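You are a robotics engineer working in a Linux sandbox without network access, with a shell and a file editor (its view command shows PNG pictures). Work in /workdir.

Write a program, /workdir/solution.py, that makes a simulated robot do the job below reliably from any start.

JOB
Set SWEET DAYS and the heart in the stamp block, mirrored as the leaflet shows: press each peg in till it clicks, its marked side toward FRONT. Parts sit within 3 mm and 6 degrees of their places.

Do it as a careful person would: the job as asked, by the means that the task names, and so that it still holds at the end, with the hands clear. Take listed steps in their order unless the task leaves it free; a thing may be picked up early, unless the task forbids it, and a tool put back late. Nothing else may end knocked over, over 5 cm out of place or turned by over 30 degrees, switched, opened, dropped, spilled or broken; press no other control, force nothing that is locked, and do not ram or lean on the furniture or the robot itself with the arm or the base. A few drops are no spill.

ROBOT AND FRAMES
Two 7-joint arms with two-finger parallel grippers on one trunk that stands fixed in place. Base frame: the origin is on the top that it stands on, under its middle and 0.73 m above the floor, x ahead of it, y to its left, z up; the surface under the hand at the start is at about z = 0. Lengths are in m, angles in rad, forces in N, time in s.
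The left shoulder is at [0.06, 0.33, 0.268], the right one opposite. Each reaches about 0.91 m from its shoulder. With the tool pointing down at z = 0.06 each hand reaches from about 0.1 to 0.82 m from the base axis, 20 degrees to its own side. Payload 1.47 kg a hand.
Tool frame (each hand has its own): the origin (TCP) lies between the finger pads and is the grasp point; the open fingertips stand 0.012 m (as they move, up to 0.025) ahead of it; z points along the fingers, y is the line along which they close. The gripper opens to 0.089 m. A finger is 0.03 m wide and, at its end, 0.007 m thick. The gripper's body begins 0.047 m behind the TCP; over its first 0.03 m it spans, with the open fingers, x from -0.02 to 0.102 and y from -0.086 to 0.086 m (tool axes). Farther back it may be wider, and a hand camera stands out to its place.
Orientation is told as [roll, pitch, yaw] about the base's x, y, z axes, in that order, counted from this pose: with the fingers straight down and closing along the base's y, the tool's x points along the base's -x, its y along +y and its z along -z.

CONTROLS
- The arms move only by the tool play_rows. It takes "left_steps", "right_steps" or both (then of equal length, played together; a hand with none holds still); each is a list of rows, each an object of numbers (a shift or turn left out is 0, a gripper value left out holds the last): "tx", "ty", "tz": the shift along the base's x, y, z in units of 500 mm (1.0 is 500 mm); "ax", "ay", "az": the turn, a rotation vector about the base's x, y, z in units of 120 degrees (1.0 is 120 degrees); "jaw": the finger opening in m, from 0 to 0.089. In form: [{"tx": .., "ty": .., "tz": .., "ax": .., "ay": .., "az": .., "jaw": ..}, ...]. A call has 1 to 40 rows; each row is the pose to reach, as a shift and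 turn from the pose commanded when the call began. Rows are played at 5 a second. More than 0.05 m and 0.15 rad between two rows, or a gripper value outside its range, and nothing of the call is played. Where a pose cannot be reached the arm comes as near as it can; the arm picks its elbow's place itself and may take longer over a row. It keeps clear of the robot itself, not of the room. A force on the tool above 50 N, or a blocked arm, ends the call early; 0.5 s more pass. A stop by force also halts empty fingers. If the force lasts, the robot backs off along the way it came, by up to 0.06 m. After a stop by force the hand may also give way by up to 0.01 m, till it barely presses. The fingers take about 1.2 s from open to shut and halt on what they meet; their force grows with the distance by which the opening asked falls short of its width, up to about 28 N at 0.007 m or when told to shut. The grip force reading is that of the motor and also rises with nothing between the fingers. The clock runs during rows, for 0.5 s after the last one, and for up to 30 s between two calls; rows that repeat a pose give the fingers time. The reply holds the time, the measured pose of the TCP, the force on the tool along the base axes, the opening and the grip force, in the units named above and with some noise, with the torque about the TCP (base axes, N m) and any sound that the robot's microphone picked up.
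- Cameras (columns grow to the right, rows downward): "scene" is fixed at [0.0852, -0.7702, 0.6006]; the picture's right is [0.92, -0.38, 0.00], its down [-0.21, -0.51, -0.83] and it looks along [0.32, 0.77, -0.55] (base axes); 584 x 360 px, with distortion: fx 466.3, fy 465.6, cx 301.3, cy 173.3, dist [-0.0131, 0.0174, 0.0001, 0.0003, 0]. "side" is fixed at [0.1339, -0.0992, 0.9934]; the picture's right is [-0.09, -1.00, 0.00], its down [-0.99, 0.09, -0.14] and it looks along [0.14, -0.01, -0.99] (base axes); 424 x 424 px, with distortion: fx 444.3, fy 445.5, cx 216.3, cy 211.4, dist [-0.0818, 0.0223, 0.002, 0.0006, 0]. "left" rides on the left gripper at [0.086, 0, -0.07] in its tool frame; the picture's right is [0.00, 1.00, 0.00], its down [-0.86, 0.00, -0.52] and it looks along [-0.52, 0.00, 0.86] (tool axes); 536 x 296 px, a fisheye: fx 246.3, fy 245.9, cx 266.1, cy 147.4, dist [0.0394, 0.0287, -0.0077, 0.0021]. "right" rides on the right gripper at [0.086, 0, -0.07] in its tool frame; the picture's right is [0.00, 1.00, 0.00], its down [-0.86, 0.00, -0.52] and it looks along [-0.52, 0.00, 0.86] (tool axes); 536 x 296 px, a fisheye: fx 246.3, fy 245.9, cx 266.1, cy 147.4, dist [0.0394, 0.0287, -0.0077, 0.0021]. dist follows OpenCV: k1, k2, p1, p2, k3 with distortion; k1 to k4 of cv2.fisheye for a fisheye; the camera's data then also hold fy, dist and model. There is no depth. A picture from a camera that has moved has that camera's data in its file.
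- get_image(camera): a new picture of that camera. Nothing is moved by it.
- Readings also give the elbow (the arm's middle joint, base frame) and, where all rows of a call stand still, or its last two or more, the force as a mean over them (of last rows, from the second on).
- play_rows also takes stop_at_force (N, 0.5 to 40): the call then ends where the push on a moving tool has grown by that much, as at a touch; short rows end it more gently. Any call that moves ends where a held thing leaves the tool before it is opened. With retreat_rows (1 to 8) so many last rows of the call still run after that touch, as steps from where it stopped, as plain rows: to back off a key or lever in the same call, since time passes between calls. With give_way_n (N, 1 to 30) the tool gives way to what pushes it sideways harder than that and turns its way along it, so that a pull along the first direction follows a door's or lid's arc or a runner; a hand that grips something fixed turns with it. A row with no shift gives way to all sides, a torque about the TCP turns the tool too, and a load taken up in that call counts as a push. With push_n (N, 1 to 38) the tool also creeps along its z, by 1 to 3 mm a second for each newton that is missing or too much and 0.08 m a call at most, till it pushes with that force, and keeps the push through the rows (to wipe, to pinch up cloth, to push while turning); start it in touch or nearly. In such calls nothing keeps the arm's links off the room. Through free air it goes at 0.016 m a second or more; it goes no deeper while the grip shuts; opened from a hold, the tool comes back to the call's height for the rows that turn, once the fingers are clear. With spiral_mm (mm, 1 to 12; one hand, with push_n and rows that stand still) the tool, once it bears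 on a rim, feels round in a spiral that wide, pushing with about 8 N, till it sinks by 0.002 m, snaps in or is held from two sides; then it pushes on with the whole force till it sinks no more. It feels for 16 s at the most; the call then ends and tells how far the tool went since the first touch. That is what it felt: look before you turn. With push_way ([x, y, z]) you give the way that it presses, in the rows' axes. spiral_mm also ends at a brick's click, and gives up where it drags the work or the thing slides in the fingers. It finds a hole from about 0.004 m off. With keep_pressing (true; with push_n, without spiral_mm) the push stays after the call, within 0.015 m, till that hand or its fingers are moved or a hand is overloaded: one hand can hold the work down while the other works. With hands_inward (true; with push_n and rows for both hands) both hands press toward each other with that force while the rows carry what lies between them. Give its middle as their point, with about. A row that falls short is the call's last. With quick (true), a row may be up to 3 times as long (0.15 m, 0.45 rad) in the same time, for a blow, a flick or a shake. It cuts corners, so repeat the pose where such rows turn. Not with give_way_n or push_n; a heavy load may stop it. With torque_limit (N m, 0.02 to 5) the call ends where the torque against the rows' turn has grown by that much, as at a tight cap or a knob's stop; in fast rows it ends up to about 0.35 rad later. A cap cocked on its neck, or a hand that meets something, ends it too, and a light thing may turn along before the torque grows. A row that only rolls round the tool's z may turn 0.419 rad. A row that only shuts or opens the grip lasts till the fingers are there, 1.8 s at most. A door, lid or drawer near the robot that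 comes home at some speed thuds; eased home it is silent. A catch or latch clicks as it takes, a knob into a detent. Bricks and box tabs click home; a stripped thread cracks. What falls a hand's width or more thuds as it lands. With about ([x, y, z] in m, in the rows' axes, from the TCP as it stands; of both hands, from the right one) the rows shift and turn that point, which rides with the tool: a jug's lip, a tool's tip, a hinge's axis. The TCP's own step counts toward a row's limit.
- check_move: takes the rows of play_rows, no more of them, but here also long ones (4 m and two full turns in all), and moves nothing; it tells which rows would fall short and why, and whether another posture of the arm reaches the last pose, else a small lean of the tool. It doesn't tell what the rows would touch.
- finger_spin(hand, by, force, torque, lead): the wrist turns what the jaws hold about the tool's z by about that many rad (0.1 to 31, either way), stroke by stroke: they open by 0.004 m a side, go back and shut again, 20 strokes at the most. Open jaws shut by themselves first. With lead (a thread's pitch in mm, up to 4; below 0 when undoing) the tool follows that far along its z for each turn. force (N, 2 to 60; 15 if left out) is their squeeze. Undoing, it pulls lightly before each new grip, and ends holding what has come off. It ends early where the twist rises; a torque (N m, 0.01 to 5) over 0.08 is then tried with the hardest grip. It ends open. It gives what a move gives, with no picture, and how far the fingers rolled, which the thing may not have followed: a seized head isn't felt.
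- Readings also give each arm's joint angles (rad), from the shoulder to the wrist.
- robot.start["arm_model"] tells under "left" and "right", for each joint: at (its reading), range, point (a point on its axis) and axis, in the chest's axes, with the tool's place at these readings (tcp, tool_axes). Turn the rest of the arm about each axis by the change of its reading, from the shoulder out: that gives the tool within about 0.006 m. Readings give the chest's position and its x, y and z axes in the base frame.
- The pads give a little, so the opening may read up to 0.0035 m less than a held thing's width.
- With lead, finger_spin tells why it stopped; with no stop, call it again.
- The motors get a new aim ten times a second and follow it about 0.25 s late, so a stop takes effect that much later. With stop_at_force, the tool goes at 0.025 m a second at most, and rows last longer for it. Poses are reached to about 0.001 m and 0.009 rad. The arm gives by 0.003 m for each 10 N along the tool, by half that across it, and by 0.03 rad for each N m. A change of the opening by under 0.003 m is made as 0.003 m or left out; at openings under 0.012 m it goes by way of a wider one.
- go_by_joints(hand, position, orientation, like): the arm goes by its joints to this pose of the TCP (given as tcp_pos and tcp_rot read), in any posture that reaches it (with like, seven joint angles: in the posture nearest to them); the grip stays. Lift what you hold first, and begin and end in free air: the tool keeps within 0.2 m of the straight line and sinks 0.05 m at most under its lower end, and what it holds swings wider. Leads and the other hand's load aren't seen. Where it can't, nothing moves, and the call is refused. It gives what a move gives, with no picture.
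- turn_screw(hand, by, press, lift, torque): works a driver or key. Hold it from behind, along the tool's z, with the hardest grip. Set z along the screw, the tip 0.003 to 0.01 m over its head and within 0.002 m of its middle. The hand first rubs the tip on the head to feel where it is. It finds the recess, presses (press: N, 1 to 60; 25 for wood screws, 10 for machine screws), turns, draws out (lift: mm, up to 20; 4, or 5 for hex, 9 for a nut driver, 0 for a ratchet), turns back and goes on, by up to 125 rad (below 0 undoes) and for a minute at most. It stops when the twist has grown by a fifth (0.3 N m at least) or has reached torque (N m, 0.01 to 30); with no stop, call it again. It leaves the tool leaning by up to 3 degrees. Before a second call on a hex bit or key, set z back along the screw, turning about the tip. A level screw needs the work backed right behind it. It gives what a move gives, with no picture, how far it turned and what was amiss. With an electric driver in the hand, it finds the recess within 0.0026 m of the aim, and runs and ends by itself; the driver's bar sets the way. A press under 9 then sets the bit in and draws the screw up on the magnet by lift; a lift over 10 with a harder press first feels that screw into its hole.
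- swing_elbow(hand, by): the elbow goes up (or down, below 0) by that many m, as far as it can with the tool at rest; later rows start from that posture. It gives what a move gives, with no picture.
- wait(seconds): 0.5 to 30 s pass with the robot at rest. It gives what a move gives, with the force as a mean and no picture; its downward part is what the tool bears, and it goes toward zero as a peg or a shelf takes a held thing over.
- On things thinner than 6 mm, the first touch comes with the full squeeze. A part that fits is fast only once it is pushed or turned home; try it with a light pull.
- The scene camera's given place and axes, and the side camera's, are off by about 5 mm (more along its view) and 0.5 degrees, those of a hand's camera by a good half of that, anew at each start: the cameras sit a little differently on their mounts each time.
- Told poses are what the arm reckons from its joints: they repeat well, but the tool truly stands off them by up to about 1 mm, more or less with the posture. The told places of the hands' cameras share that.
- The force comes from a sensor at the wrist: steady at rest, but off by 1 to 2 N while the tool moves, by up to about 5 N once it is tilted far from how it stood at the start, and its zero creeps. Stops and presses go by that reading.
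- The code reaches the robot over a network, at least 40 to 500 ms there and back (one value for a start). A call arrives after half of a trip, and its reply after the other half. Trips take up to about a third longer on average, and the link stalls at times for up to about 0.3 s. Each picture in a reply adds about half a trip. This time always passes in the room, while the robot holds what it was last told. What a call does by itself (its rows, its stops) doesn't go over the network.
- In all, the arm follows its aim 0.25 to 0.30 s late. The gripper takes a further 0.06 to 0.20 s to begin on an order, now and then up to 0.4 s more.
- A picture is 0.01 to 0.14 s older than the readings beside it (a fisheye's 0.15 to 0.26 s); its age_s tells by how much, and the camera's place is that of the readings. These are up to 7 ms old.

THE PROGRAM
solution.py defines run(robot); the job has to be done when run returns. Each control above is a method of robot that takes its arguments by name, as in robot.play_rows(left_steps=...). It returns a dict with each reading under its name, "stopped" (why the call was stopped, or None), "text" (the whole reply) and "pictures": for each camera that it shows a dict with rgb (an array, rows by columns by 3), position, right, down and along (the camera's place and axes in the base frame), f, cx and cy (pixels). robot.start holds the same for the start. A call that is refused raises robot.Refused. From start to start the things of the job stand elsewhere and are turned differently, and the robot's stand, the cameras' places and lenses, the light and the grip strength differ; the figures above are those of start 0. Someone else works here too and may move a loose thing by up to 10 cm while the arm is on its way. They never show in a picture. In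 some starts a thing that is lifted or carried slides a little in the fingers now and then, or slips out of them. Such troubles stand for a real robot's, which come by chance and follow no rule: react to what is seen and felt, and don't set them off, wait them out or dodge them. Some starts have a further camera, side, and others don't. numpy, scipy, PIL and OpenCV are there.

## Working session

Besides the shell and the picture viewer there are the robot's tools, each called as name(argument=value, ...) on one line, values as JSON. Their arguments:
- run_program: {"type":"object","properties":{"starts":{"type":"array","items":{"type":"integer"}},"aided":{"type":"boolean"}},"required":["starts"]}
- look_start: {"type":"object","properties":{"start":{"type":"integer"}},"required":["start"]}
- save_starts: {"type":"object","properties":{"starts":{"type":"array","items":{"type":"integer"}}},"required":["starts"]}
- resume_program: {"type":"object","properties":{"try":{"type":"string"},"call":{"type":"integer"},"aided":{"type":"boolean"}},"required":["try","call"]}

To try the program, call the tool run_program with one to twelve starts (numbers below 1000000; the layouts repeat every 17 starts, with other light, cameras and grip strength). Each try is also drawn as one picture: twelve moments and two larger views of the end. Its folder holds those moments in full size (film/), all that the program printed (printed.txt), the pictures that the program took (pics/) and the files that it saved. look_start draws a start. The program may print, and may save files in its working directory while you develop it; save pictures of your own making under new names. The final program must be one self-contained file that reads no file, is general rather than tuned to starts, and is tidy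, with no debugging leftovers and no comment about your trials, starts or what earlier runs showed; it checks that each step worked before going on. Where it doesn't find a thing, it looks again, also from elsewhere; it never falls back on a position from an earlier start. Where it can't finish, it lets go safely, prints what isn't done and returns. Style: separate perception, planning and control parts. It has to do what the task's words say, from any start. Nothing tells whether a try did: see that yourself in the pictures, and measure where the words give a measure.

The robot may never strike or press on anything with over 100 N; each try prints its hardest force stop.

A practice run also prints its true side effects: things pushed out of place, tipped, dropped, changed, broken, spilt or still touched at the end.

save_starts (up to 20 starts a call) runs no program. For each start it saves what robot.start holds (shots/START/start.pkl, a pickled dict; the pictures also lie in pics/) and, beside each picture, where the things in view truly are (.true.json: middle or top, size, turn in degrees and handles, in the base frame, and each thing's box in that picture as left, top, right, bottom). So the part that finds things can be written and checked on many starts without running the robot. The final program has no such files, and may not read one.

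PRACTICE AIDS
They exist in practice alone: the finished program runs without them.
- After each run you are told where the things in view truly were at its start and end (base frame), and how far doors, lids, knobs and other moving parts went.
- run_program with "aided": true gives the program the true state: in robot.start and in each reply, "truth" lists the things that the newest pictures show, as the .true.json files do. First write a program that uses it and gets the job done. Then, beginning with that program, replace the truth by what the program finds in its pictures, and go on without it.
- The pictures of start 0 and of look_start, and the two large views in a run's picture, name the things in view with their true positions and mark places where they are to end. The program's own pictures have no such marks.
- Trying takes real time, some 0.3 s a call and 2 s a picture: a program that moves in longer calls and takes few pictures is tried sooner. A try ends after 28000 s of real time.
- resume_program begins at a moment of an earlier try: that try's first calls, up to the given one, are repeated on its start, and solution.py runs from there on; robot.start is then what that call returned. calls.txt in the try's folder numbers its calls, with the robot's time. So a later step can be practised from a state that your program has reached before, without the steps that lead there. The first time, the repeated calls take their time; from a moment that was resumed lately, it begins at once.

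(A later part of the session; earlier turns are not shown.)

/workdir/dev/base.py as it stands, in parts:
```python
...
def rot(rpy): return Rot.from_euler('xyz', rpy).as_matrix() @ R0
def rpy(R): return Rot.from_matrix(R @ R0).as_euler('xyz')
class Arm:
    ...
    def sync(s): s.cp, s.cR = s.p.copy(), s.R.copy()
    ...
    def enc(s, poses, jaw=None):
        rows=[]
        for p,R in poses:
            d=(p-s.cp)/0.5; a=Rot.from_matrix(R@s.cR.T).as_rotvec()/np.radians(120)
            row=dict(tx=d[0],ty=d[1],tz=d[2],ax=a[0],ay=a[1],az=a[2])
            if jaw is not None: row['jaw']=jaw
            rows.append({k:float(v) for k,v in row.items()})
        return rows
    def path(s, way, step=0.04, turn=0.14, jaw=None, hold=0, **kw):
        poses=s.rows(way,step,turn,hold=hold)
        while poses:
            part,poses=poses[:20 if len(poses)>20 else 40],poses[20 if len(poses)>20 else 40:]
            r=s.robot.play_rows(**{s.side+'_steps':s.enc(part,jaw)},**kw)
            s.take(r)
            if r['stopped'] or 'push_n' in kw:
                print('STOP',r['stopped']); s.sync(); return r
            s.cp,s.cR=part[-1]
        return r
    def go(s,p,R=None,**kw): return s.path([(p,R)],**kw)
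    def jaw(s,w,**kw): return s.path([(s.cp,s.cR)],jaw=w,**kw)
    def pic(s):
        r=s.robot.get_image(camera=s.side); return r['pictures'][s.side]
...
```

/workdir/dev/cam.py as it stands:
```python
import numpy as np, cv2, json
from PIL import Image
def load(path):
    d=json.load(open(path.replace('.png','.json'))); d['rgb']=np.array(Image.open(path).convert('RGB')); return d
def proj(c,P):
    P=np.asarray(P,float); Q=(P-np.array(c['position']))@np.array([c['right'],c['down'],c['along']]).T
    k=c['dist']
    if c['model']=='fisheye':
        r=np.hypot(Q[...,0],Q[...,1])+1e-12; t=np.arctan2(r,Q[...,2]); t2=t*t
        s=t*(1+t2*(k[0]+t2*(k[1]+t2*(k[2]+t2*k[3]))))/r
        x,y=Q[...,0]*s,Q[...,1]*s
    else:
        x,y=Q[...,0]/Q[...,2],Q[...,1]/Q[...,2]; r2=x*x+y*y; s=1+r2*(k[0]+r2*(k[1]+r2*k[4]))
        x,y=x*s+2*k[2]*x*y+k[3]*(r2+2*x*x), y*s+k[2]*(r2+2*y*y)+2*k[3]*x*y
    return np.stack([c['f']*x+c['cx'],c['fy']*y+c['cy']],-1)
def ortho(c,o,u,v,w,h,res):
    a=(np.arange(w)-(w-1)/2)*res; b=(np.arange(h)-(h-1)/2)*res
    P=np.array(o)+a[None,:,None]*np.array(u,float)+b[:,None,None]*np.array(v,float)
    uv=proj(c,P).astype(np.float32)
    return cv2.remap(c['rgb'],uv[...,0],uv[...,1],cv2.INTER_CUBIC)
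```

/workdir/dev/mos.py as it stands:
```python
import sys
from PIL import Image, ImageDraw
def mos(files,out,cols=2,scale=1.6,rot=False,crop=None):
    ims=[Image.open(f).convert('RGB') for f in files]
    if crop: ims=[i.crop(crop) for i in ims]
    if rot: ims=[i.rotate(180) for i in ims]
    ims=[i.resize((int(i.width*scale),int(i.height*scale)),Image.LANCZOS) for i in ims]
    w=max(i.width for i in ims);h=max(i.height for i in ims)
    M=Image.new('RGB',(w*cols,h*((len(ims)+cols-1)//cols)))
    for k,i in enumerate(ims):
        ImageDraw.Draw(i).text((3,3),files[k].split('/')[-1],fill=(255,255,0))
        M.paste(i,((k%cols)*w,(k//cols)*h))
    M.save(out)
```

View /tmp/a.png

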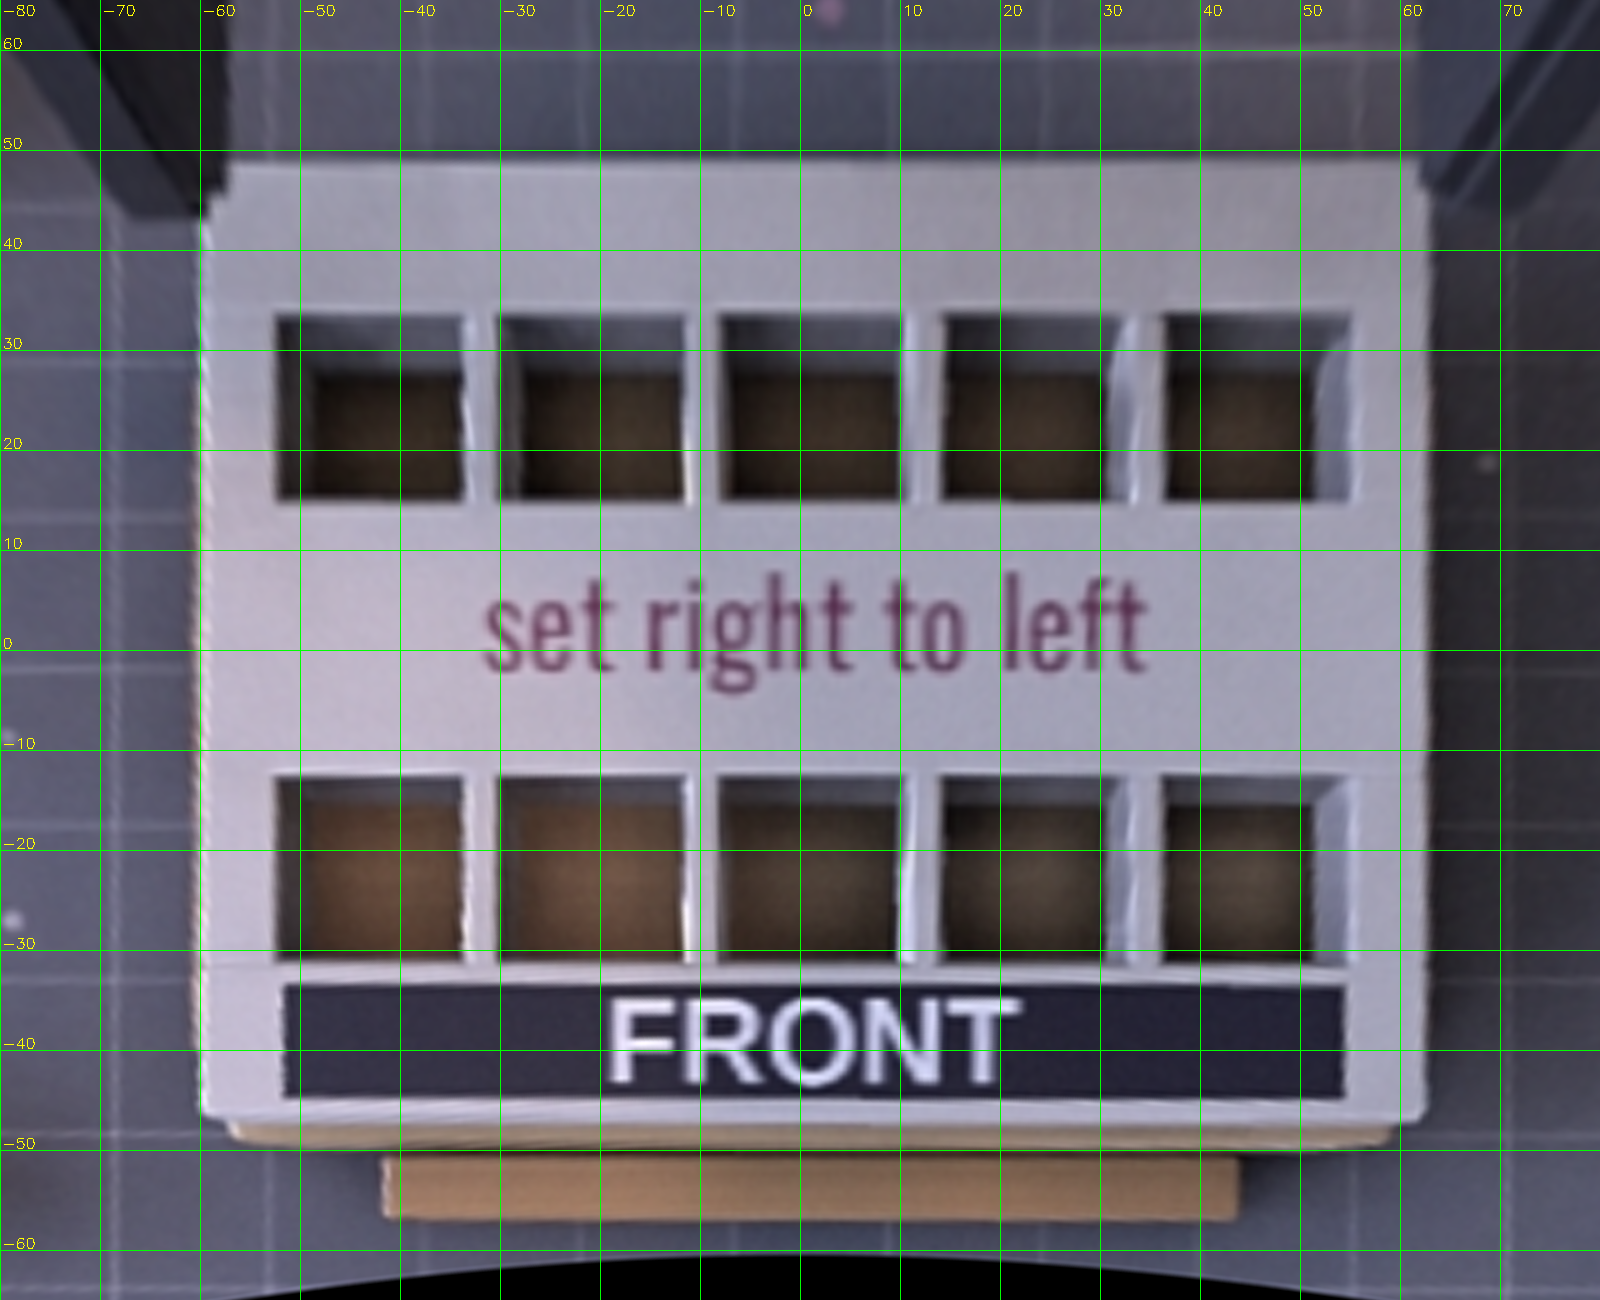

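View /tmp/b.png

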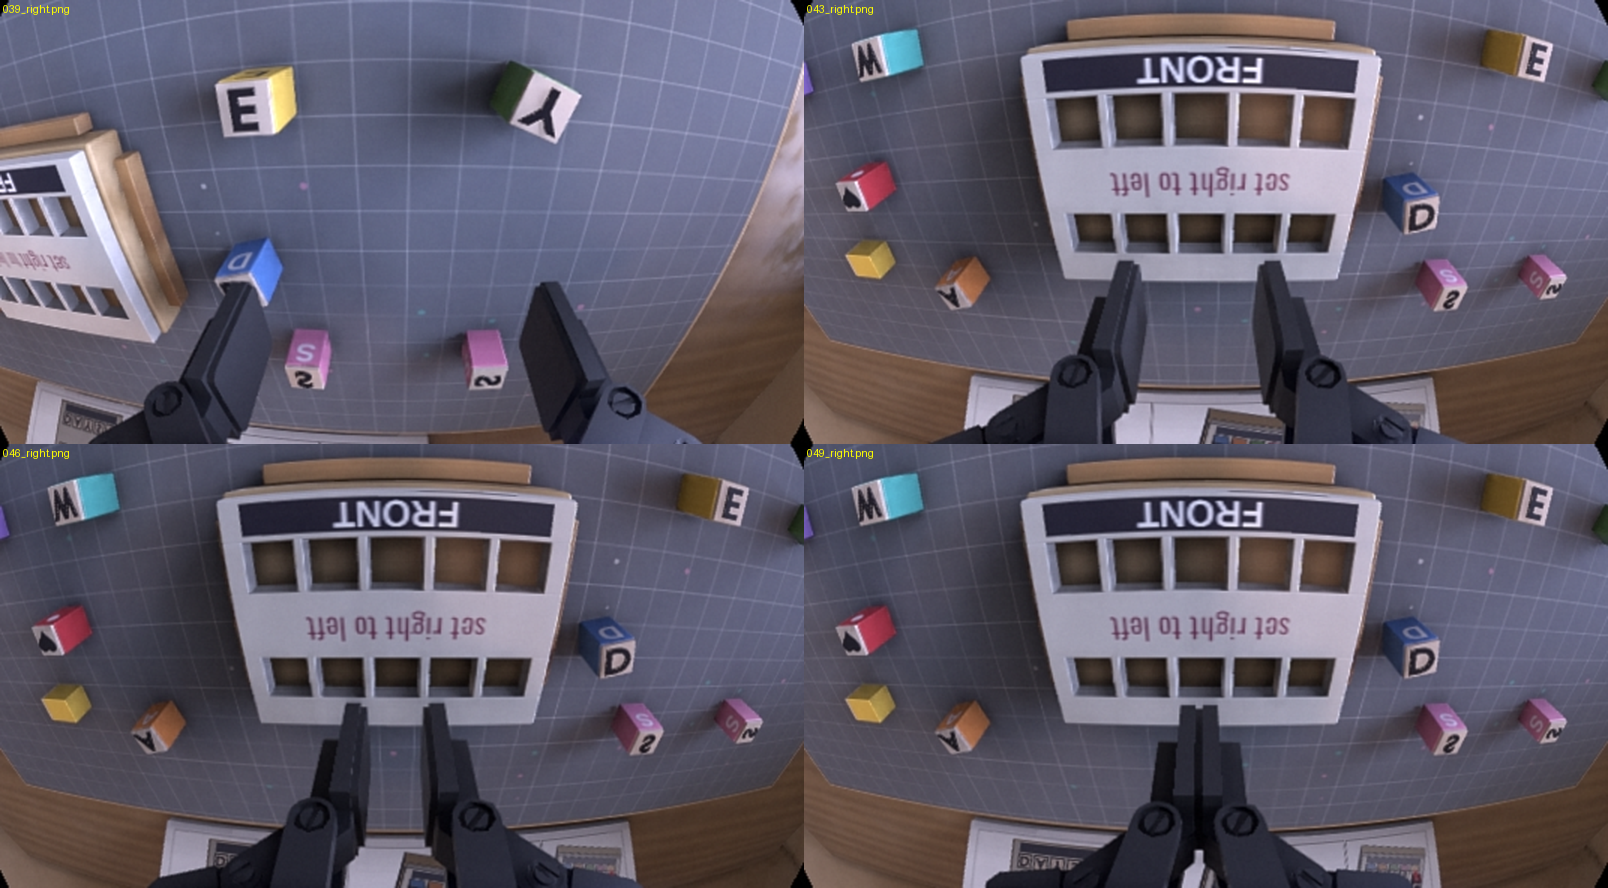

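```bash
cd /workdir; cat dev/base.py > solution.py; cat >> solution.py <<'EOF'
def say(tag,A):
    r=A.r; extra={k:v for k,v in r.items() if not any(x in k for x in ('tcp_','wrist','width','grip_f','joint','elbow','chest','truth','pictures','text','mean force')) }
    print(tag,np.round(A.p,4),np.round(rpy(A.R),3),A.f,A.w,r[A.side+'_grip_force'],extra)
def pegs(r,name): return [(t['centre'],t['yaw'],t['tilt']) for t in r['truth'] if name in t['name']]
def run(robot):
    L,A=Arm(robot,'left'),Arm(robot,'right')
    L.go([0.30,0.35,0.32])
    A.go([0.43,-0.17,0.1])
    for w in (0.0,0.018,0.04,0.06):
        A.jaw(w); A.go([0.43,-0.17,0.05]); A.go([0.43,-0.17,0.03],step=0.002,stop_at_force=3); say('touch %.3f'%w,A); A.go([0.43,-0.17,0.06])
    # W peg
    Y=rot([0,0,np.pi/2])
    A.go([0.25,-0.24,0.1],Y,jaw=0.04,hold=1); A.pic()
    A.go([0.25,-0.235,0.0565],hold=1); A.pic(); A.jaw(0.0); say('grip',A); A.pic()
    A.go([0.25,-0.235,0.10],hold=1); A.pic()
    A.go([0.333,-0.122+0.005,0.10],hold=1); A.pic()
    A.go([0.333,-0.122+0.005,0.088],hold=2); say('over',A); A.pic()
    for z in np.arange(0.086,0.066,-0.001):
        r=A.go([0.333,-0.117,z],hold=1); say('z %.3f'%z,A)
        if abs(A.f[2])>35 or r['stopped']: break
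    print(r['text']); r=robot.get_image(camera='right'); print(pegs(r,'teal'))
    A.jaw(0.03); say('open',A); A.go(A.cp+[0,0,0.04],hold=1); r=robot.get_image(camera='right'); print(pegs(r,'teal'))
    # lying yellow: letter face toward -y
    yaw=np.pi/2-np.radians(2)
    def tilt(yaw,t): return Rot.from_euler('z',yaw).as_matrix()@rot([0,t,0])
    Rp=tilt(yaw,-np.radians(22))
    up=-np.array([np.cos(yaw),np.sin(yaw),0])
    c=np.array([0.369,-0.319,0.027])
    tip=c+up*0.008; tip[2]=0.018+0.002+0.015*np.sin(np.radians(22))
    tcp=tip-Rp[:,2]*0.024
    A.go(tcp+[0,0,0.07],Rp,jaw=0.04,hold=1); A.pic(); robot.get_image(camera='scene')
    A.go(tcp,step=0.005,stop_at_force=5); say('down',A); A.pic(); robot.get_image(camera='scene')
    A.jaw(0.0); say('grip',A); A.pic()
    off=A.R.T@(c-A.p); print(off)
    A.go(tcp+[0,0,0.06])
    Rq=tilt(yaw,np.radians(68))
    tgt=np.array([0.40,-0.32,0.018+0.0135])-Rq@off
    print(robot.check_move(right_steps=A.enc([(tgt+[0,0,0.05],Rq),(tgt,Rq)]))['text'])
    A.go(tgt+[0,0,0.05],Rq,hold=1); say('tilted',A); A.pic(); robot.get_image(camera='scene'); print(A.q)
    A.go(tgt+[0,0,0.008],hold=1); A.go(tgt-[0,0,0.003],step=0.001,stop_at_force=3); say('set',A); print(tgt); A.pic(); robot.get_image(camera='scene');robot.get_image(camera='side')
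    A.jaw(0.04); A.go(A.cp+[0,0,0.05],hold=1); r=robot.get_image(camera='right'); print(pegs(r,'yellow'))
EOF
```

```text
(no output)
```

run_program(starts=[0], aided=true)

```text
start 0: the program ran to its end; ended at 74 s after 75 calls; force stops 0; side effects: none; picture: runs/003_start0/film.png
truly, at the start (base frame, m): pink letter peg middle [0.38, 0.13, 0.032], turned 0.0 degrees; teal letter peg middle [0.25, -0.24, 0.032], turned -90.0 degrees; yellow letter peg middle [0.25, 0.04, 0.032], turned -90.0 degrees; yellow letter peg middle [0.369, -0.319, 0.027], turned -92.0 degrees; purple letter peg middle [0.25, -0.33, 0.032], turned -180.0 degrees; blue letter peg middle [0.315, 0.085, 0.032], turned -90.0 degrees; orange letter peg middle [0.38, -0.24, 0.032], turned -75.0 degrees; green letter peg middle [0.25, 0.13, 0.032], turned -110.0 degrees; pink letter peg middle [0.38, 0.04, 0.032], turned -90.0 degrees; red heart peg middle [0.315, -0.285, 0.032], turned -90.0 degrees; stamp block middle [0.31, -0.1, 0.033], turned -90.0 degrees; grey project board middle [0.33, -0.1, 0.014], turned -90.0 degrees; stamp leaflet middle [0.615, -0.1, 0.133], turned -90.0 degrees
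truly, at the end (base frame, m): pink letter peg middle [0.38, 0.13, 0.032], turned 0.0 degrees; teal letter peg middle [0.25, -0.24, 0.032], turned -90.0 degrees; yellow letter peg middle [0.25, 0.04, 0.032], turned -90.0 degrees; yellow letter peg middle [0.369, -0.319, 0.027], turned -92.0 degrees; purple letter peg middle [0.25, -0.33, 0.032], turned -180.0 degrees; blue letter peg middle [0.315, 0.085, 0.032], turned -90.0 degrees; orange letter peg middle [0.38, -0.24, 0.032], turned -75.0 degrees; green letter peg middle [0.25, 0.13, 0.032], turned -110.0 degrees; pink letter peg middle [0.38, 0.04, 0.032], turned -90.0 degrees; red heart peg middle [0.315, -0.285, 0.032], turned -90.0 degrees; stamp block middle [0.31, -0.1, 0.033], turned -90.0 degrees; grey project board middle [0.33, -0.1, 0.014], turned -90.0 degrees; stamp leaflet middle [0.615, -0.1, 0.133], turned -90.0 degrees; window handle middle [0.043, 0.629, 0.377], turned to 0.0 degrees (shut 0.0, open 90.0)
truly, parts that move: window handle turns from 0 (shut) to 90 (open) degrees: 0 at the start, 0 to 0 on the way, 0 at the end
_tcp_rot: [0.0, 0.0, 0.002]
left_wrist_force: [0.2, -0.1, -0.1]
left_wrist_torque: [0.02, 0.04, -0.01]
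left_width: 0.0889
left_grip_force: 0.0
left_joint angles: [0.625, -0.949, -0.417, 2.428, -0.337, 1.618, -2.784]
left_elbow: [-0.098, 0.471, 0.4769]
right_tcp_pos: [0.3503, -0.1103, 0.0964]
right_tcp_rot: [0.0, 0.003, 1.403]
right_wrist_force: [-0.2, -0.1, 0.4]
right_wrist_torque: [0.02, -0.02, 0.0]
right_width: 0.0
right_grip_force: 22.9
right_joint angles: [2.281, -1.66, -1.316, 2.464, -1.426, 1.805, -2.934]
right_elbow: [0.29, -0.5191, 0.2549]
right joints allow a turn about the tool's z of: [6.109, 0.0]
chest position: [0.0, -0.0001, 0.2679]
chest axes: [[1.0, 0.0, 0.0], [0.0, 1.0, 0.0], [0.0, 0.0, 1.0]]
[([0.25, -0.24, 0.032], -90.0, 0)]
open [ 0.3507 -0.1104  0.0964] [0.002 0.009 1.402] [0.1 0.  0.8] 0.0299 0.2 {'stopped': None, 't': 58.4}
[([0.25, -0.24, 0.032], -90.0, 0)]
down [ 0.3599 -0.1773  0.1325] [ 0.016 -0.106  1.377] [ 0.  -0.2  0.5] 0.04 0.1 {'stopped': None, 't': 62.5, 'right hand out of reach, approached as far as the arm can': 'row 3 (row 3: joint 2, 7 at its end (1 is at the shoulder); short by 0.006 m and 0.0 rad)'}
grip [ 0.3598 -0.1773  0.1325] [ 0.016 -0.106  1.377] [ 0.  -0.1  0.6] 0.0 22.7 {'stopped': None, 't': 64.2}
[ 0.14766719 -0.03775858  0.08979126]
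right hand would fall short: row 1, 2 (row 1: joint 1 at its end (1 is at the shoulder); short by 0.082 m and 0.628 rad; another posture of the arm reaches the last pose)
tilted [ 0.3596 -0.0834  0.1147] [-0.171  0.822  1.304] [-0.1 -0.4  0.5] 0.0 22.8 {'stopped': None, 't': 67.8, 'right hand out of reach, approached as far as the arm can': 'row 8 (row 8: joint 1 at its end (1 is at the shoulder); short by 0.014 m and 0.105 rad)'}
[ 3.061 -1.311 -1.593  1.784 -1.162  2.318 -2.772]
STOP stopped in row 2 (right hand): the force on the tool changed by as much as was asked; the commanded pose now lies on the row's line, as far along as the tool got
set [ 0.3594 -0.0839  0.075 ] [-0.169  0.822  1.304] [-0.2 -0.5  2.1] 0.0 22.7 {'stopped': "stopped in row 2 (right hand): the force on the tool changed by as much as was asked; the commanded pose now lies on the row's line, as far along as the tool got", 't': 70.5, 'stopped in row 2 (right hand)': "the force on the tool changed by as much as was asked; the commanded pose now lies on the row's line, as far along as the tool got"}
[ 0.36710045 -0.18019655 -0.07177824]
[([0.25, 0.04, 0.032], -90.0, 0), ([0.369, -0.319, 0.027], -92.0, 90)]
```

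```bash
cd /workdir; grep -v "^left\|^right_\|^chest" runs/003_start0/printed.txt | cut -c1-330 | head -24
```

```text
STOP stopped in row 6 (right hand): the force on the tool changed by as much as was asked; the commanded pose now lies on the row's line, as far along as the tool got
touch 0.000 [ 0.4303 -0.1697  0.0423] [0.    0.002 0.   ] [-0.1  0.1  0.5] 0.0 20.8 {'stopped': "stopped in row 6 (right hand): the force on the tool changed by as much as was asked; the commanded pose now lies on the row's line, as far along as the tool got", 't': 9.4, 'stopped in row 6 (right hand)': "the force on the tool cha
STOP stopped in row 6 (right hand): the force on the tool changed by as much as was asked; the commanded pose now lies on the row's line, as far along as the tool got
touch 0.018 [ 0.4303 -0.1702  0.0432] [0. 0. 0.] [ 0.  -0.3  0.3] 0.018 0.1 {'stopped': "stopped in row 6 (right hand): the force on the tool changed by as much as was asked; the commanded pose now lies on the row's line, as far along as the tool got", 't': 14.2, 'stopped in row 6 (right hand)': "the force on the tool changed by
STOP stopped in row 6 (right hand): the force on the tool changed by as much as was asked; the commanded pose now lies on the row's line, as far along as the tool got
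touch 0.040 [ 0.429  -0.1695  0.0422] [0. 0. 0.] [-0.1  0.1  0.9] 0.04 0.0 {'stopped': "stopped in row 6 (right hand): the force on the tool changed by as much as was asked; the commanded pose now lies on the row's line, as far along as the tool got", 't': 19.0, 'stopped in row 6 (right hand)': "the force on the tool changed by 
STOP stopped in row 8 (right hand): the force on the tool changed by as much as was asked; the commanded pose now lies on the row's line, as far along as the tool got
touch 0.060 [ 0.4303 -0.1708  0.0389] [0. 0. 0.] [0.  0.3 0.7] 0.0601 0.1 {'stopped': "stopped in row 8 (right hand): the force on the tool changed by as much as was asked; the commanded pose now lies on the row's line, as far along as the tool got", 't': 24.1, 'stopped in row 8 (right hand)': "the force on the tool changed by a
grip [ 0.2682 -0.2287  0.0861] [0.    0.004 1.403] [-0.3  0.   0.2] 0.0 22.7 {'stopped': None, 't': 30.8}
over [ 0.3506 -0.1106  0.1176] [0.    0.004 1.403] [0.  0.  0.4] 0.0 22.7 {'stopped': None, 't': 35.5}
z 0.086 [ 0.3504 -0.1105  0.1157] [0.    0.004 1.403] [ 0.  -0.1  0.3] 0.0 22.7 {'stopped': None, 't': 36.7}
z 0.085 [ 0.3506 -0.1106  0.1145] [0.    0.004 1.403] [0.1 0.  0.3] 0.0 22.4 {'stopped': None, 't': 37.8}
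z 0.084 [ 0.3504 -0.1104  0.1135] [0.    0.004 1.403] [-0.1 -0.1  0.4] 0.0 22.3 {'stopped': None, 't': 38.8}
z 0.083 [ 0.3503 -0.1103  0.1125] [0.    0.004 1.403] [-0.2 -0.2  0.3] 0.0 22.6 {'stopped': None, 't': 39.8}
z 0.082 [ 0.3505 -0.1104  0.1114] [0.    0.004 1.403] [-0.4  0.   0.5] 0.0 23.0 {'stopped': None, 't': 40.9}
z 0.081 [ 0.3503 -0.1103  0.1104] [0.    0.004 1.403] [-0.2  0.   0.6] 0.0 22.4 {'stopped': None, 't': 41.9}
z 0.080 [ 0.3502 -0.1105  0.1092] [0.    0.004 1.403] [-0.1  0.1  0.8] 0.0 22.5 {'stopped': None, 't': 43.0}
z 0.079 [ 0.3506 -0.1105  0.1088] [-0.     0.003  1.402] [-0.5 -0.2  0.7] 0.0 22.6 {'stopped': None, 't': 44.0}
z 0.078 [ 0.3504 -0.1105  0.1082] [0.    0.003 1.403] [-0.5 -0.1  0.6] 0.0 22.3 {'stopped': None, 't': 45.0}
z 0.077 [ 0.3505 -0.1106  0.1069] [0.    0.003 1.403] [-0.2 -0.1  0.8] 0.0 22.5 {'stopped': None, 't': 46.1}
z 0.076 [ 0.3507 -0.1105  0.106 ] [0.    0.003 1.403] [-0.1 -0.2  0.7] 0.0 22.5 {'stopped': None, 't': 47.1}
z 0.075 [ 0.3507 -0.1108  0.1048] [0.    0.003 1.403] [ 0.  -0.2  0.8] 0.0 22.6 {'stopped': None, 't': 48.3}
z 0.074 [ 0.3506 -0.1106  0.1038] [0.    0.003 1.403] [-0.2 -0.1  0.8] 0.0 23.0 {'stopped': None, 't': 49.4}
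z 0.073 [ 0.3504 -0.1103  0.1027] [-0.     0.005  1.403] [-0.1  0.   0.6] 0.0 22.5 {'stopped': None, 't': 50.4}
```

```bash
cd /workdir; cat > dev/kin.py <<'EOF'
import numpy as np, pickle
from scipy.spatial.transform import Rotation as Rot
R0 = np.diag([-1.0, 1.0, -1.0])
def rot(rpy): return Rot.from_euler('xyz', rpy).as_matrix() @ R0
def tilt(yaw,t): return rot([0,t,yaw])
class Kin:
    def __init__(s,st,side):
        m=st['arm_model'][side]; s.at=np.array(m['at']); s.rng=np.array(m['range']); o=np.array(st['chest position'])
        s.pt=np.array(m['point'])+o; s.ax=np.array(m['axis']); s.ax/=np.linalg.norm(s.ax,axis=1)[:,None]
        s.tcp=np.array(m['tcp'])+o; s.R=np.array(m['tool_axes']).T
    def fk(s,q):
        R=np.eye(3); t=np.zeros(3); P=[];A=[]
        Rs=Rot.from_rotvec(s.ax*(q-s.at)[:,None]).as_matrix()
        for i in range(7):
            P.append(R@s.pt[i]+t); A.append(R@s.ax[i])
            t=t+R@(s.pt[i]-Rs[i]@s.pt[i]); R=R@Rs[i]
        return R@s.tcp+t,R@s.R,np.array(P),np.array(A)
    def ik(s,p,R,q,pref=None,it=60):
        q=np.array(q,float)
        for k in range(it):
            tp,tR,P,A=s.fk(q)
            e=np.r_[p-tp,0.3*Rot.from_matrix(R@tR.T).as_rotvec()]
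            J=np.vstack([np.cross(A,tp-P).T,0.3*A.T])
            Ji=J.T@np.linalg.inv(J@J.T+1e-4*np.eye(6))
            d=Ji@e
            if pref is not None and k<it-10: d+= (np.eye(7)-Ji@J)@(pref-q)*0.2
            d*=min(1,0.3/(np.abs(d).max()+1e-9))
            q=np.clip(q+d,s.rng[:,0]+0.05,s.rng[:,1]-0.05)
            if pref is None and np.linalg.norm(e)<1e-4: break
        return q,np.linalg.norm(e)
EOF
python3 - <<'EOF'
import sys; sys.path.insert(0,'/workdir/dev')
from kin import *
np.set_printoptions(precision=2,suppress=True,linewidth=200)
st=pickle.load(open('/workdir/shots/0/start.pkl','rb'))
K=Kin(st,'right')
p,R,P,A=K.fk(np.array([2.281, -1.66, -1.316, 2.464, -1.426, 1.805, -2.934])); print(p.round(4),Rot.from_matrix(R@R0).as_euler('xyz'))
for s in range(0,17,2):
    d=pickle.load(open(f'/workdir/shots/{s}/start.pkl','rb')); print(s,d['left_joint angles'],d['right_joint angles'])
q0=K.at.copy()
for pos in [(0.25,-0.33),(0.25,-0.04),(0.43,-0.33),(0.43,-0.04),(0.36,0.15)]:
    az=np.arctan2(pos[1]+0.33,pos[0]-0.06)
    q,e=K.ik(np.r_[pos,0.05],tilt(np.pi,0),np.array([az,-0.3,0,2.3,0,1.0,0.0]),pref=np.array([az,-0.3,0,2.3,0,1.0,0.0]))
    print(pos,'vertical',q,round(e,4))
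    for head in (-60,-30,0,30,60,90,120):
        qq=q.copy()
        for f in np.linspace(0,1,8):
            qq,e=K.ik(np.r_[pos,0.05],tilt(np.pi+np.radians(head),0),qq) if f==0 else K.ik(np.r_[pos,0.05],tilt(np.pi+np.radians(head),f*np.radians(62)),qq)
        _,_,P,_=K.fk(qq)
        print('   head',head,qq,round(e,4),'elbow',P[3],'wrist',P[5],P[6])
EOF
```

```text
[ 0.35 -0.11  0.1 ] [-0.    0.01  1.4 ]
0 [0.864, -0.304, -0.206, 2.073, -0.063, 1.365, -2.461] [1.072, -0.738, -0.424, 2.206, -0.281, 1.627, -2.409]
2 [0.679, -0.269, -0.255, 2.192, -0.072, 1.211, -2.683] [1.101, -0.534, -0.436, 2.152, -0.22, 1.484, -2.403]
4 [1.07, -0.44, -0.407, 2.143, -0.171, 1.408, -2.416] [1.107, -0.524, -0.44, 2.15, -0.215, 1.473, -2.403]
6 [0.703, -0.319, 0.105, 1.96, 0.033, 1.499, -2.34] [1.246, -0.841, -0.688, 2.206, -0.494, 1.641, -2.433]
8 [1.077, -0.52, -0.415, 2.126, -0.206, 1.499, -2.414] [1.415, -0.51, -0.86, 2.18, -0.393, 1.333, -2.424]
10 [0.897, -0.147, -0.386, 2.066, -0.058, 1.21, -2.606] [1.396, -0.553, -0.848, 2.197, -0.417, 1.351, -2.419]
12 [1.225, -0.532, -0.846, 2.124, -0.394, 1.401, -2.618] [1.429, -0.461, -0.871, 2.147, -0.358, 1.321, -2.435]
14 [0.979, -0.808, -0.731, 2.267, -0.503, 1.539, -2.7] [0.593, 0.199, 0.145, 1.553, -0.03, 1.391, -2.4]
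16 [1.072, -0.576, -0.417, 2.145, -0.223, 1.536, -2.417] [1.094, -0.539, -0.436, 2.176, -0.22, 1.464, -2.405]
(0.25, -0.33) vertical [ 0.   -0.76  0.    3.11  0.    0.69  0.  ] 0.0734
   head -60 [ 0.19 -1.67  2.22  2.97  1.15  1.39  1.48] 0.0 elbow [-0.23 -0.34  0.21] wrist [ 0.07 -0.18  0.16] [ 0.18 -0.22  0.12]
   head -30 [-2.59 -1.97 -1.96  2.76 -3.   -1.61  2.  ] 0.49 elbow [ 0.26 -0.15  0.13] wrist [-0.09 -0.15  0.18] [ 0.01 -0.21  0.21]
   head 0 [ 3.   -1.97  1.59  3.11  1.56  2.96  3.  ] 0.1862 elbow [ 0.32 -0.42  0.15] wrist [-0.   -0.46  0.28] [ 0.04 -0.46  0.17]
   head 30 [ 2.59 -1.97  1.96  2.76  3.   -1.61 -2.  ] 0.4895 elbow [ 0.26 -0.51  0.13] wrist [-0.09 -0.51  0.18] [ 0.01 -0.45  0.21]
   head 60 [-0.19 -1.67 -2.22  2.97 -1.15  1.4  -1.48] 0.0 elbow [-0.23 -0.32  0.21] wrist [ 0.07 -0.48  0.16] [ 0.18 -0.44  0.12]
   head 90 [ 0.75 -0.99 -1.91  2.78 -0.32  1.04 -2.09] 0.0 elbow [-0.09 -0.54  0.41] wrist [ 0.18 -0.53  0.2 ] [ 0.25 -0.46  0.12]
   head 120 [ 1.4  -0.67 -2.06  2.55 -0.05  1.25 -2.48] 0.0 elbow [ 0.07 -0.54  0.48] wrist [ 0.3  -0.52  0.22] [ 0.32 -0.44  0.12]
(0.25, -0.04) vertical [ 0.96 -0.04  0.03  2.69  0.    0.49  0.99] 0.0
   head -60 [ 1.24  0.58  0.17  2.03 -0.67  1.56  2.86] 0.0 elbow [ 0.12 -0.13  0.48] wrist [0.14 0.11 0.23] [0.18 0.07 0.12]
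   head -30 [ 1.26  0.41  0.27  2.36 -1.03  1.36  2.84] 0.0 elbow [ 0.1  -0.17  0.52] wrist [0.08 0.03 0.23] [0.14 0.03 0.12]
   head 0 [ 1.1   0.23  0.44  2.69 -1.51  1.18  2.87] 0.0001 elbow [ 0.09 -0.22  0.54] wrist [ 0.07 -0.06  0.23] [ 0.12 -0.04  0.12]
   head 30 [ 0.79  0.05  0.58  2.95 -2.22  1.    2.99] 0.0 elbow [ 0.08 -0.27  0.56] wrist [ 0.1  -0.14  0.23] [ 0.14 -0.11  0.12]
   head 60 [ 1.04  0.92 -0.1   2.97 -0.11 -1.61  0.01] 0.0906 elbow [ 0.2 -0.1  0.4] wrist [ 0.12 -0.27  0.1 ] [ 0.18 -0.16  0.09]
   head 90 [ 1.11  0.08 -0.55  2.91  2.04  1.04 -2.95] 0.0 elbow [ 0.12 -0.28  0.56] wrist [ 0.24 -0.22  0.23] [ 0.25 -0.17  0.12]
   head 120 [ 0.83  0.27 -0.4   2.62  1.39  1.22 -2.86] 0.0001 elbow [ 0.16 -0.25  0.54] wrist [ 0.32 -0.21  0.23] [ 0.32 -0.15  0.12]
(0.43, -0.33) vertical [ 0.    0.03  0.    2.61 -0.    0.5   0.  ] 0.0
   head -60 [ 0.34  0.27  0.18  2.59 -1.45  1.15  2.83] 0.0001 elbow [ 0.18 -0.28  0.54] wrist [ 0.32 -0.18  0.23] [ 0.36 -0.22  0.12]
   head -30 [ 0.12  0.1   0.25  2.86 -2.16  0.99  2.95] 0.0 elbow [ 0.14 -0.31  0.55] wrist [ 0.26 -0.25  0.23] [ 0.32 -0.26  0.12]
   head 0 [-0.    0.85  0.    2.92  0.   -1.61 -0.  ] 0.0422 elbow [ 0.32 -0.33  0.42] wrist [ 0.18 -0.33  0.1 ] [ 0.3  -0.33  0.11]
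   head 30 [-0.12  0.1  -0.25  2.86  2.16  0.99 -2.95] 0.0 elbow [ 0.14 -0.35  0.55] wrist [ 0.26 -0.41  0.23] [ 0.32 -0.4   0.12]
   head 60 [-0.34  0.27 -0.18  2.59  1.45  1.15 -2.83] 0.0001 elbow [ 0.18 -0.38  0.54] wrist [ 0.32 -0.48  0.23] [ 0.36 -0.44  0.12]
   head 90 [-0.43  0.46 -0.07  2.26  0.95  1.34 -2.77] 0.0 elbow [ 0.22 -0.41  0.51] wrist [ 0.4  -0.51  0.23] [ 0.43 -0.46  0.12]
   head 120 [-0.38  0.64  0.    1.91  0.58  1.56 -2.79] 0.0 elbow [ 0.26 -0.41  0.47] wrist [ 0.5  -0.5   0.23] [ 0.5  -0.44  0.12]
(0.43, -0.04) vertical [ 0.76  0.29 -0.1   2.24  0.05  0.61  0.63] 0.0
   head -60 [ 1.48  0.78 -0.49  1.83 -0.59  1.27  2.44] 0.0 elbow [ 0.11 -0.09  0.44] wrist [0.29 0.1  0.22] [0.36 0.07 0.12]
   head -30 [ 1.64  0.58 -0.61  2.23 -1.1   0.88  2.56] 0.0001 elbow [ 0.08 -0.13  0.49] wrist [0.25 0.02 0.22] [0.32 0.03 0.12]
   head 0 [ 1.81  0.5  -0.86  2.46 -1.94  0.61  2.96] 0.0 elbow [ 0.06 -0.16  0.51] wrist [ 0.25 -0.05  0.23] [ 0.3  -0.04  0.12]
   head 30 [ 1.44  0.88 -0.63  2.7   0.16 -1.25  0.6 ] 0.0001 elbow [ 0.12 -0.08  0.42] wrist [ 0.24 -0.2   0.11] [ 0.32 -0.11  0.12]
   head 60 [-0.84  1.43  1.17  2.73  0.09 -0.81 -1.63] 0.0 elbow [ 0.29 -0.52  0.29] wrist [ 0.26 -0.19  0.17] [ 0.36 -0.15  0.12]
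   head 90 [-0.41  0.52  0.74  2.38  1.5   0.71 -2.73] 0.0001 elbow [ 0.24 -0.37  0.5 ] wrist [ 0.4  -0.23  0.23] [ 0.43 -0.17  0.12]
   head 120 [-0.25  0.67  0.55  2.06  0.83  1.05 -2.47] 0.0 elbow [ 0.28 -0.36  0.47] wrist [ 0.48 -0.23  0.22] [ 0.5  -0.15  0.12]
(0.36, 0.15) vertical [ 1.16  0.55 -0.17  1.83  0.13  0.77  0.93] 0.0
   head -60 [ 1.53  1.37 -0.6   0.72 -0.22  1.85  2.22] 0.0 elbow [ 0.1  -0.04  0.28] wrist [0.21 0.29 0.21] [0.29 0.26 0.12]
   head -30 [ 1.89  1.01 -0.7   1.59 -0.48  1.12  2.18] 0.0 elbow [ 0.01 -0.06  0.39] wrist [0.16 0.19 0.2 ] [0.25 0.22 0.12]
   head 0 [ 2.21  0.99 -1.02  2.07 -0.77  0.42  2.22] 0.0 elbow [-0.06 -0.09  0.41] wrist [0.16 0.09 0.21] [0.23 0.15 0.12]
   head 30 [ 2.31  1.32 -1.16  2.4  -0.06 -0.52  1.48] 0.0 elbow [-0.1  -0.08  0.32] wrist [ 0.21 -0.03  0.16] [0.25 0.08 0.12]
   head 60 [ 0.91  0.77  0.08  2.39 -0.05 -1.1  -0.06] 0.0 elbow [ 0.2  -0.14  0.44] wrist [ 0.23 -0.07  0.1 ] [0.29 0.04 0.12]
   head 90 [-0.32  1.32  1.18  2.38  0.1  -0.41 -1.57] 0.0 elbow [ 0.35 -0.38  0.32] wrist [ 0.28 -0.07  0.17] [0.36 0.02 0.12]
   head 120 [-0.18  1.01  1.01  2.03  0.64  0.49 -2.15] 0.0 elbow [ 0.33 -0.33  0.4 ] wrist [ 0.4  -0.05  0.2 ] [0.43 0.04 0.12]
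```

```bash
cd /workdir; python3 - <<'EOF'
s=open('dev/base.py').read()
s=s.replace("            if r['stopped'] or 'push_n' in kw:\n                print('STOP',r['stopped']); s.sync(); return r","            if r['stopped'] or 'push_n' in kw or 'out of reach' in r['text']:\n                s.sync(); return r")
s+='''
def say(tag,A):
    r=A.r; extra={k:v for k,v in r.items() if v is not None and not any(x in k for x in ('tcp_','wrist','width','grip_f','joint angles','joints allow','elbow','chest','truth','pictures','text','mean force','stopped in')) }
    print(tag,np.round(A.p,4),np.round(rpy(A.R),3),A.f,A.w,r[A.side+'_grip_force'],extra)
def pegs(r,name): return [(t['centre'],t['yaw'],t['tilt']) for t in r['truth'] if name in t['name']]
'''
open('dev/base.py','w').write(s)
EOF
cat dev/base.py > solution.py; cat >> solution.py <<'EOF'
def run(robot):
    L,A=Arm(robot,'left'),Arm(robot,'right')
    L.go([0.30,0.40,0.32])
    c=robot.start['pictures']['scene']
    p=np.array([0.42,-0.30,0.16]); d=p+[0,0,0.08]-c['position']; d/=np.linalg.norm(d)
    z=np.array([0,0,-1.])+d*d[2]; z/=np.linalg.norm(z); R=np.array([np.cross(d,z),d,z]).T
    A.go(p,R,jaw=0.04,hold=1); say('side',A); robot.get_image(camera='scene')
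    R=R@Rot.from_euler('z',np.pi/2).as_matrix()
    A.go(p,R,hold=1); say('back',A); robot.get_image(camera='scene')
    Y=rot([0,0,-np.pi/2])
    A.go([0.25,-0.24,0.1],Y,jaw=0.04,hold=1); A.pic(); print(A.q)
    A.go([0.25,-0.235,0.0585],hold=1); A.pic(); A.jaw(0.0); say('grip',A); A.pic()
    A.go([0.25,-0.235,0.10],hold=1); A.pic()
    A.go([0.333,-0.122+0.005,0.10],hold=1); A.pic()
    A.go([0.333,-0.122+0.005,0.090],hold=2); say('over',A); A.pic()
    for z in np.arange(0.088,0.066,-0.001):
        r=A.go([0.333,-0.117,z],hold=1); say('z %.3f'%z,A)
        if abs(A.f[2])>35 or r['stopped']: break
    r=robot.get_image(camera='right'); print(pegs(r,'teal'))
    A.jaw(0.03); say('open',A); A.go(A.cp+[0,0,0.04],hold=1); r=robot.get_image(camera='right'); print(pegs(r,'teal'))
EOF
```

```text
(no output)
```

run_program(starts=[0], aided=true)

```text
start 0: the program ran to its end; ended at 45 s after 43 calls; force stops 0; side effects: none; picture: runs/004_start0/film.png
truly, at the start (base frame, m): pink letter peg middle [0.38, 0.13, 0.032], turned 0.0 degrees; teal letter peg middle [0.25, -0.24, 0.032], turned -90.0 degrees; yellow letter peg middle [0.25, 0.04, 0.032], turned -90.0 degrees; yellow letter peg middle [0.369, -0.319, 0.027], turned -92.0 degrees; purple letter peg middle [0.25, -0.33, 0.032], turned -180.0 degrees; blue letter peg middle [0.315, 0.085, 0.032], turned -90.0 degrees; orange letter peg middle [0.38, -0.24, 0.032], turned -75.0 degrees; green letter peg middle [0.25, 0.13, 0.032], turned -110.0 degrees; pink letter peg middle [0.38, 0.04, 0.032], turned -90.0 degrees; red heart peg middle [0.315, -0.285, 0.032], turned -90.0 degrees; stamp block middle [0.31, -0.1, 0.033], turned -90.0 degrees; grey project board middle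 [0.33, -0.1, 0.014], turned -90.0 degrees; stamp leaflet middle [0.615, -0.1, 0.133], turned -90.0 degrees
truly, at the end (base frame, m): pink letter peg middle [0.38, 0.13, 0.032], turned 0.0 degrees; teal letter peg middle [0.334, -0.122, 0.051], turned -90.0 degrees; yellow letter peg middle [0.25, 0.04, 0.032], turned -90.0 degrees; yellow letter peg middle [0.369, -0.319, 0.027], turned -91.0 degrees; purple letter peg middle [0.25, -0.33, 0.032], turned -180.0 degrees; blue letter peg middle [0.315, 0.085, 0.032], turned -90.0 degrees; orange letter peg middle [0.38, -0.24, 0.032], turned -75.0 degrees; green letter peg middle [0.25, 0.13, 0.032], turned -110.0 degrees; pink letter peg middle [0.38, 0.04, 0.032], turned -90.0 degrees; red heart peg middle [0.315, -0.285, 0.032], turned -90.0 degrees; stamp block middle [0.31, -0.099, 0.033], turned -90.0 degrees; grey project board middle [0.33, -0.1, 0.014], turned -90.0 degrees; stamp leaflet middle [0.615, -0.1, 0.133], turned -90.0 degrees
 [ 0.2495 -0.2348  0.0588] [ 0.    -0.002 -1.571] [-0.3  0.   0.4] 0.018 27.6 {'t': 13.7}
over [ 0.3327 -0.117   0.0901] [ 0.    -0.002 -1.571] [-0.1  0.   0.5] 0.018 27.4 {'t': 18.4}
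z 0.088 [ 0.3329 -0.1168  0.0877] [ 0.    -0.002 -1.571] [-0.2 -0.2  0.5] 0.018 28.1 {'t': 19.6}
z 0.087 [ 0.3334 -0.117   0.0876] [ 0.002 -0.005 -1.572] [ 1.7 -2.2  3.7] 0.018 28.6 {'t': 20.6}
z 0.086 [ 0.3334 -0.1169  0.0871] [ 0.002 -0.005 -1.572] [ 1.4 -2.5  4.6] 0.018 28.3 {'t': 21.6}
z 0.085 [ 0.3336 -0.1172  0.0867] [ 0.002 -0.005 -1.572] [ 1.3 -2.6  4.7] 0.018 27.3 {'t': 22.7}
z 0.084 [ 0.3337 -0.1171  0.0851] [ 0.002 -0.005 -1.572] [ 1.2 -2.8  5.1] 0.018 27.8 {'t': 23.7}
z 0.083 [ 0.3337 -0.1171  0.085 ] [ 0.002 -0.005 -1.572] [ 1.  -2.9  5.7] 0.018 27.7 {'t': 24.8}
z 0.082 [ 0.3337 -0.1171  0.0846] [ 0.002 -0.005 -1.572] [ 0.4 -3.3  7.6] 0.018 27.9 {'t': 25.8}
z 0.081 [ 0.3338 -0.117   0.0833] [ 0.002 -0.007 -1.573] [ 0.  -3.5  8.2] 0.018 27.9 {'t': 26.9}
z 0.080 [ 0.3338 -0.1169  0.0831] [ 0.002 -0.007 -1.573] [-0.2 -3.4  8.6] 0.018 28.0 {'t': 27.9}
z 0.079 [ 0.3336 -0.1166  0.0825] [ 0.    -0.007 -1.573] [-0.9 -4.2 10.4] 0.018 28.0 {'t': 28.9}
z 0.078 [ 0.3335 -0.1166  0.0797] [ 0.002 -0.005 -1.572] [ 0.4 -3.3  6.3] 0.018 27.5 {'t': 29.9, 'heard': 'snap'}
z 0.077 [ 0.3338 -0.1165  0.0787] [ 0.002 -0.005 -1.572] [ 0.4 -3.1  6.3] 0.018 28.0 {'t': 31.0}
z 0.076 [ 0.3338 -0.1165  0.0783] [ 0.    -0.005 -1.572] [-0.1 -3.7  8.3] 0.018 28.2 {'t': 32.0}
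z 0.075 [ 0.3339 -0.1165  0.0783] [ 0.    -0.007 -1.573] [-0.5 -4.   9.2] 0.018 27.7 {'t': 33.1}
z 0.074 [ 0.3339 -0.1164  0.0782] [ 0.    -0.007 -1.573] [-1.2 -4.6 11.8] 0.018 28.3 {'t': 34.1}
z 0.073 [ 0.3339 -0.1165  0.0782] [ 0.    -0.005 -1.573] [-1.5 -3.7 13.6] 0.018 27.9 {'t': 35.1}
z 0.072 [ 0.3339 -0.1165  0.0781] [ 0.    -0.007 -1.573] [-2.7 -4.5 16.8] 0.018 28.1 {'t': 36.2}
z 0.071 [ 0.3339 -0.1165  0.0781] [ 0.    -0.007 -1.573] [-3.6 -5.3 19.4] 0.018 27.5 {'t': 37.2}
z 0.070 [ 0.334  -0.1165  0.0781] [-0.002 -0.007 -1.573] [-4.5 -6.  22.3] 0.018 27.5 {'t': 38.2}
z 0.069 [ 0.3342 -0.1165  0.078 ] [-0.002 -0.007 -1.573] [-5.5 -6.9 25.2] 0.018 27.7 {'t': 39.3}
z 0.068 [ 0.3343 -0.1164  0.0779] [-0.002 -0.009 -1.573] [-6.7 -7.7 28.2] 0.018 28.2 {'t': 40.3}
z 0.067 [ 0.3345 -0.1165  0.0776] [-0.002 -0.007 -1.573] [-7.7 -8.1 30.4] 0.018 28.1 {'t': 41.3}
[([0.334, -0.122, 0.051], -90.0, 1)]
open [ 0.3338 -0.1171  0.0779] [-0.002 -0.009 -1.575] [0.1 0.  0.6] 0.0299 0.1 {'t': 43.6}
[([0.334, -0.122, 0.051], -90.0, 1)]
```

```bash
cd /workdir; head -4 runs/004_start0/printed.txt; ls runs/004_start0/pics | grep png | tr '\n' ' '; python3 - <<'EOF'
import sys,glob,re; sys.path.insert(0,'dev')
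from cam import *; from kin import *
from mos import mos
L=open('runs/004_start0/printed.txt').read().split('\n')
fs=sorted(glob.glob('runs/004_start0/pics/*scene.png'))[1:]
out=[]
for f,l,ax in zip(fs,L[:2],(0,1)):
    a=re.findall(r'\[([^\]]*)\]',l); p=np.array(a[0].split(),float); R=rot(np.array(a[1].split(),float))
    c=load(f)
    im=ortho(c,p-R[:,2]*0.1,R[:,ax],R[:,2],900,960,0.3/900).copy()
    im=(255*(im/255.)**0.6).astype(np.uint8)
    for k in range(-140,141,20):
        x=450+k*3; cv2.line(im,(x,0),(x,960),(0,200,0),1); cv2.putText(im,str(k),(x+2,15),0,0.45,(255,255,0))
        y=480+k*3; cv2.line(im,(0,y),(900,y),(0,200,0),1); cv2.putText(im,str(k-100),(2,y-2),0,0.45,(255,255,0))
    out.append(im)
Image.fromarray(np.hstack(out)).save('/tmp/a.png')
mos(sorted(glob.glob('runs/004_start0/pics/*right.png'))[1:],'/tmp/b.png',3,1.1)
EOF
```

```text
side [ 0.4198 -0.3003  0.1596] [-0.559  0.003 -0.621] [-0.2 -0.5  0.7] 0.0396 0.0 {'t': 5.0}
back [ 0.42   -0.3     0.1594] [ 0.    -0.555 -2.191] [-0.5 -0.4  0.5] 0.0396 0.1 {'t': 8.4}
[ 0.927 -0.929 -0.621  3.056 -0.59   1.    -0.703]
grip [ 0.2495 -0.2348  0.0588] [ 0.    -0.002 -1.571] [-0.3  0.   0.4] 0.018 27.6 {'t': 13.7}
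000_left.png 000_right.png 000_scene.png 000_side.png 004_scene.png 006_scene.png 008_right.png 010_right.png 013_right.png 015_right.png 017_right.png 019_right.png 047_right.png 050_right.png 
```

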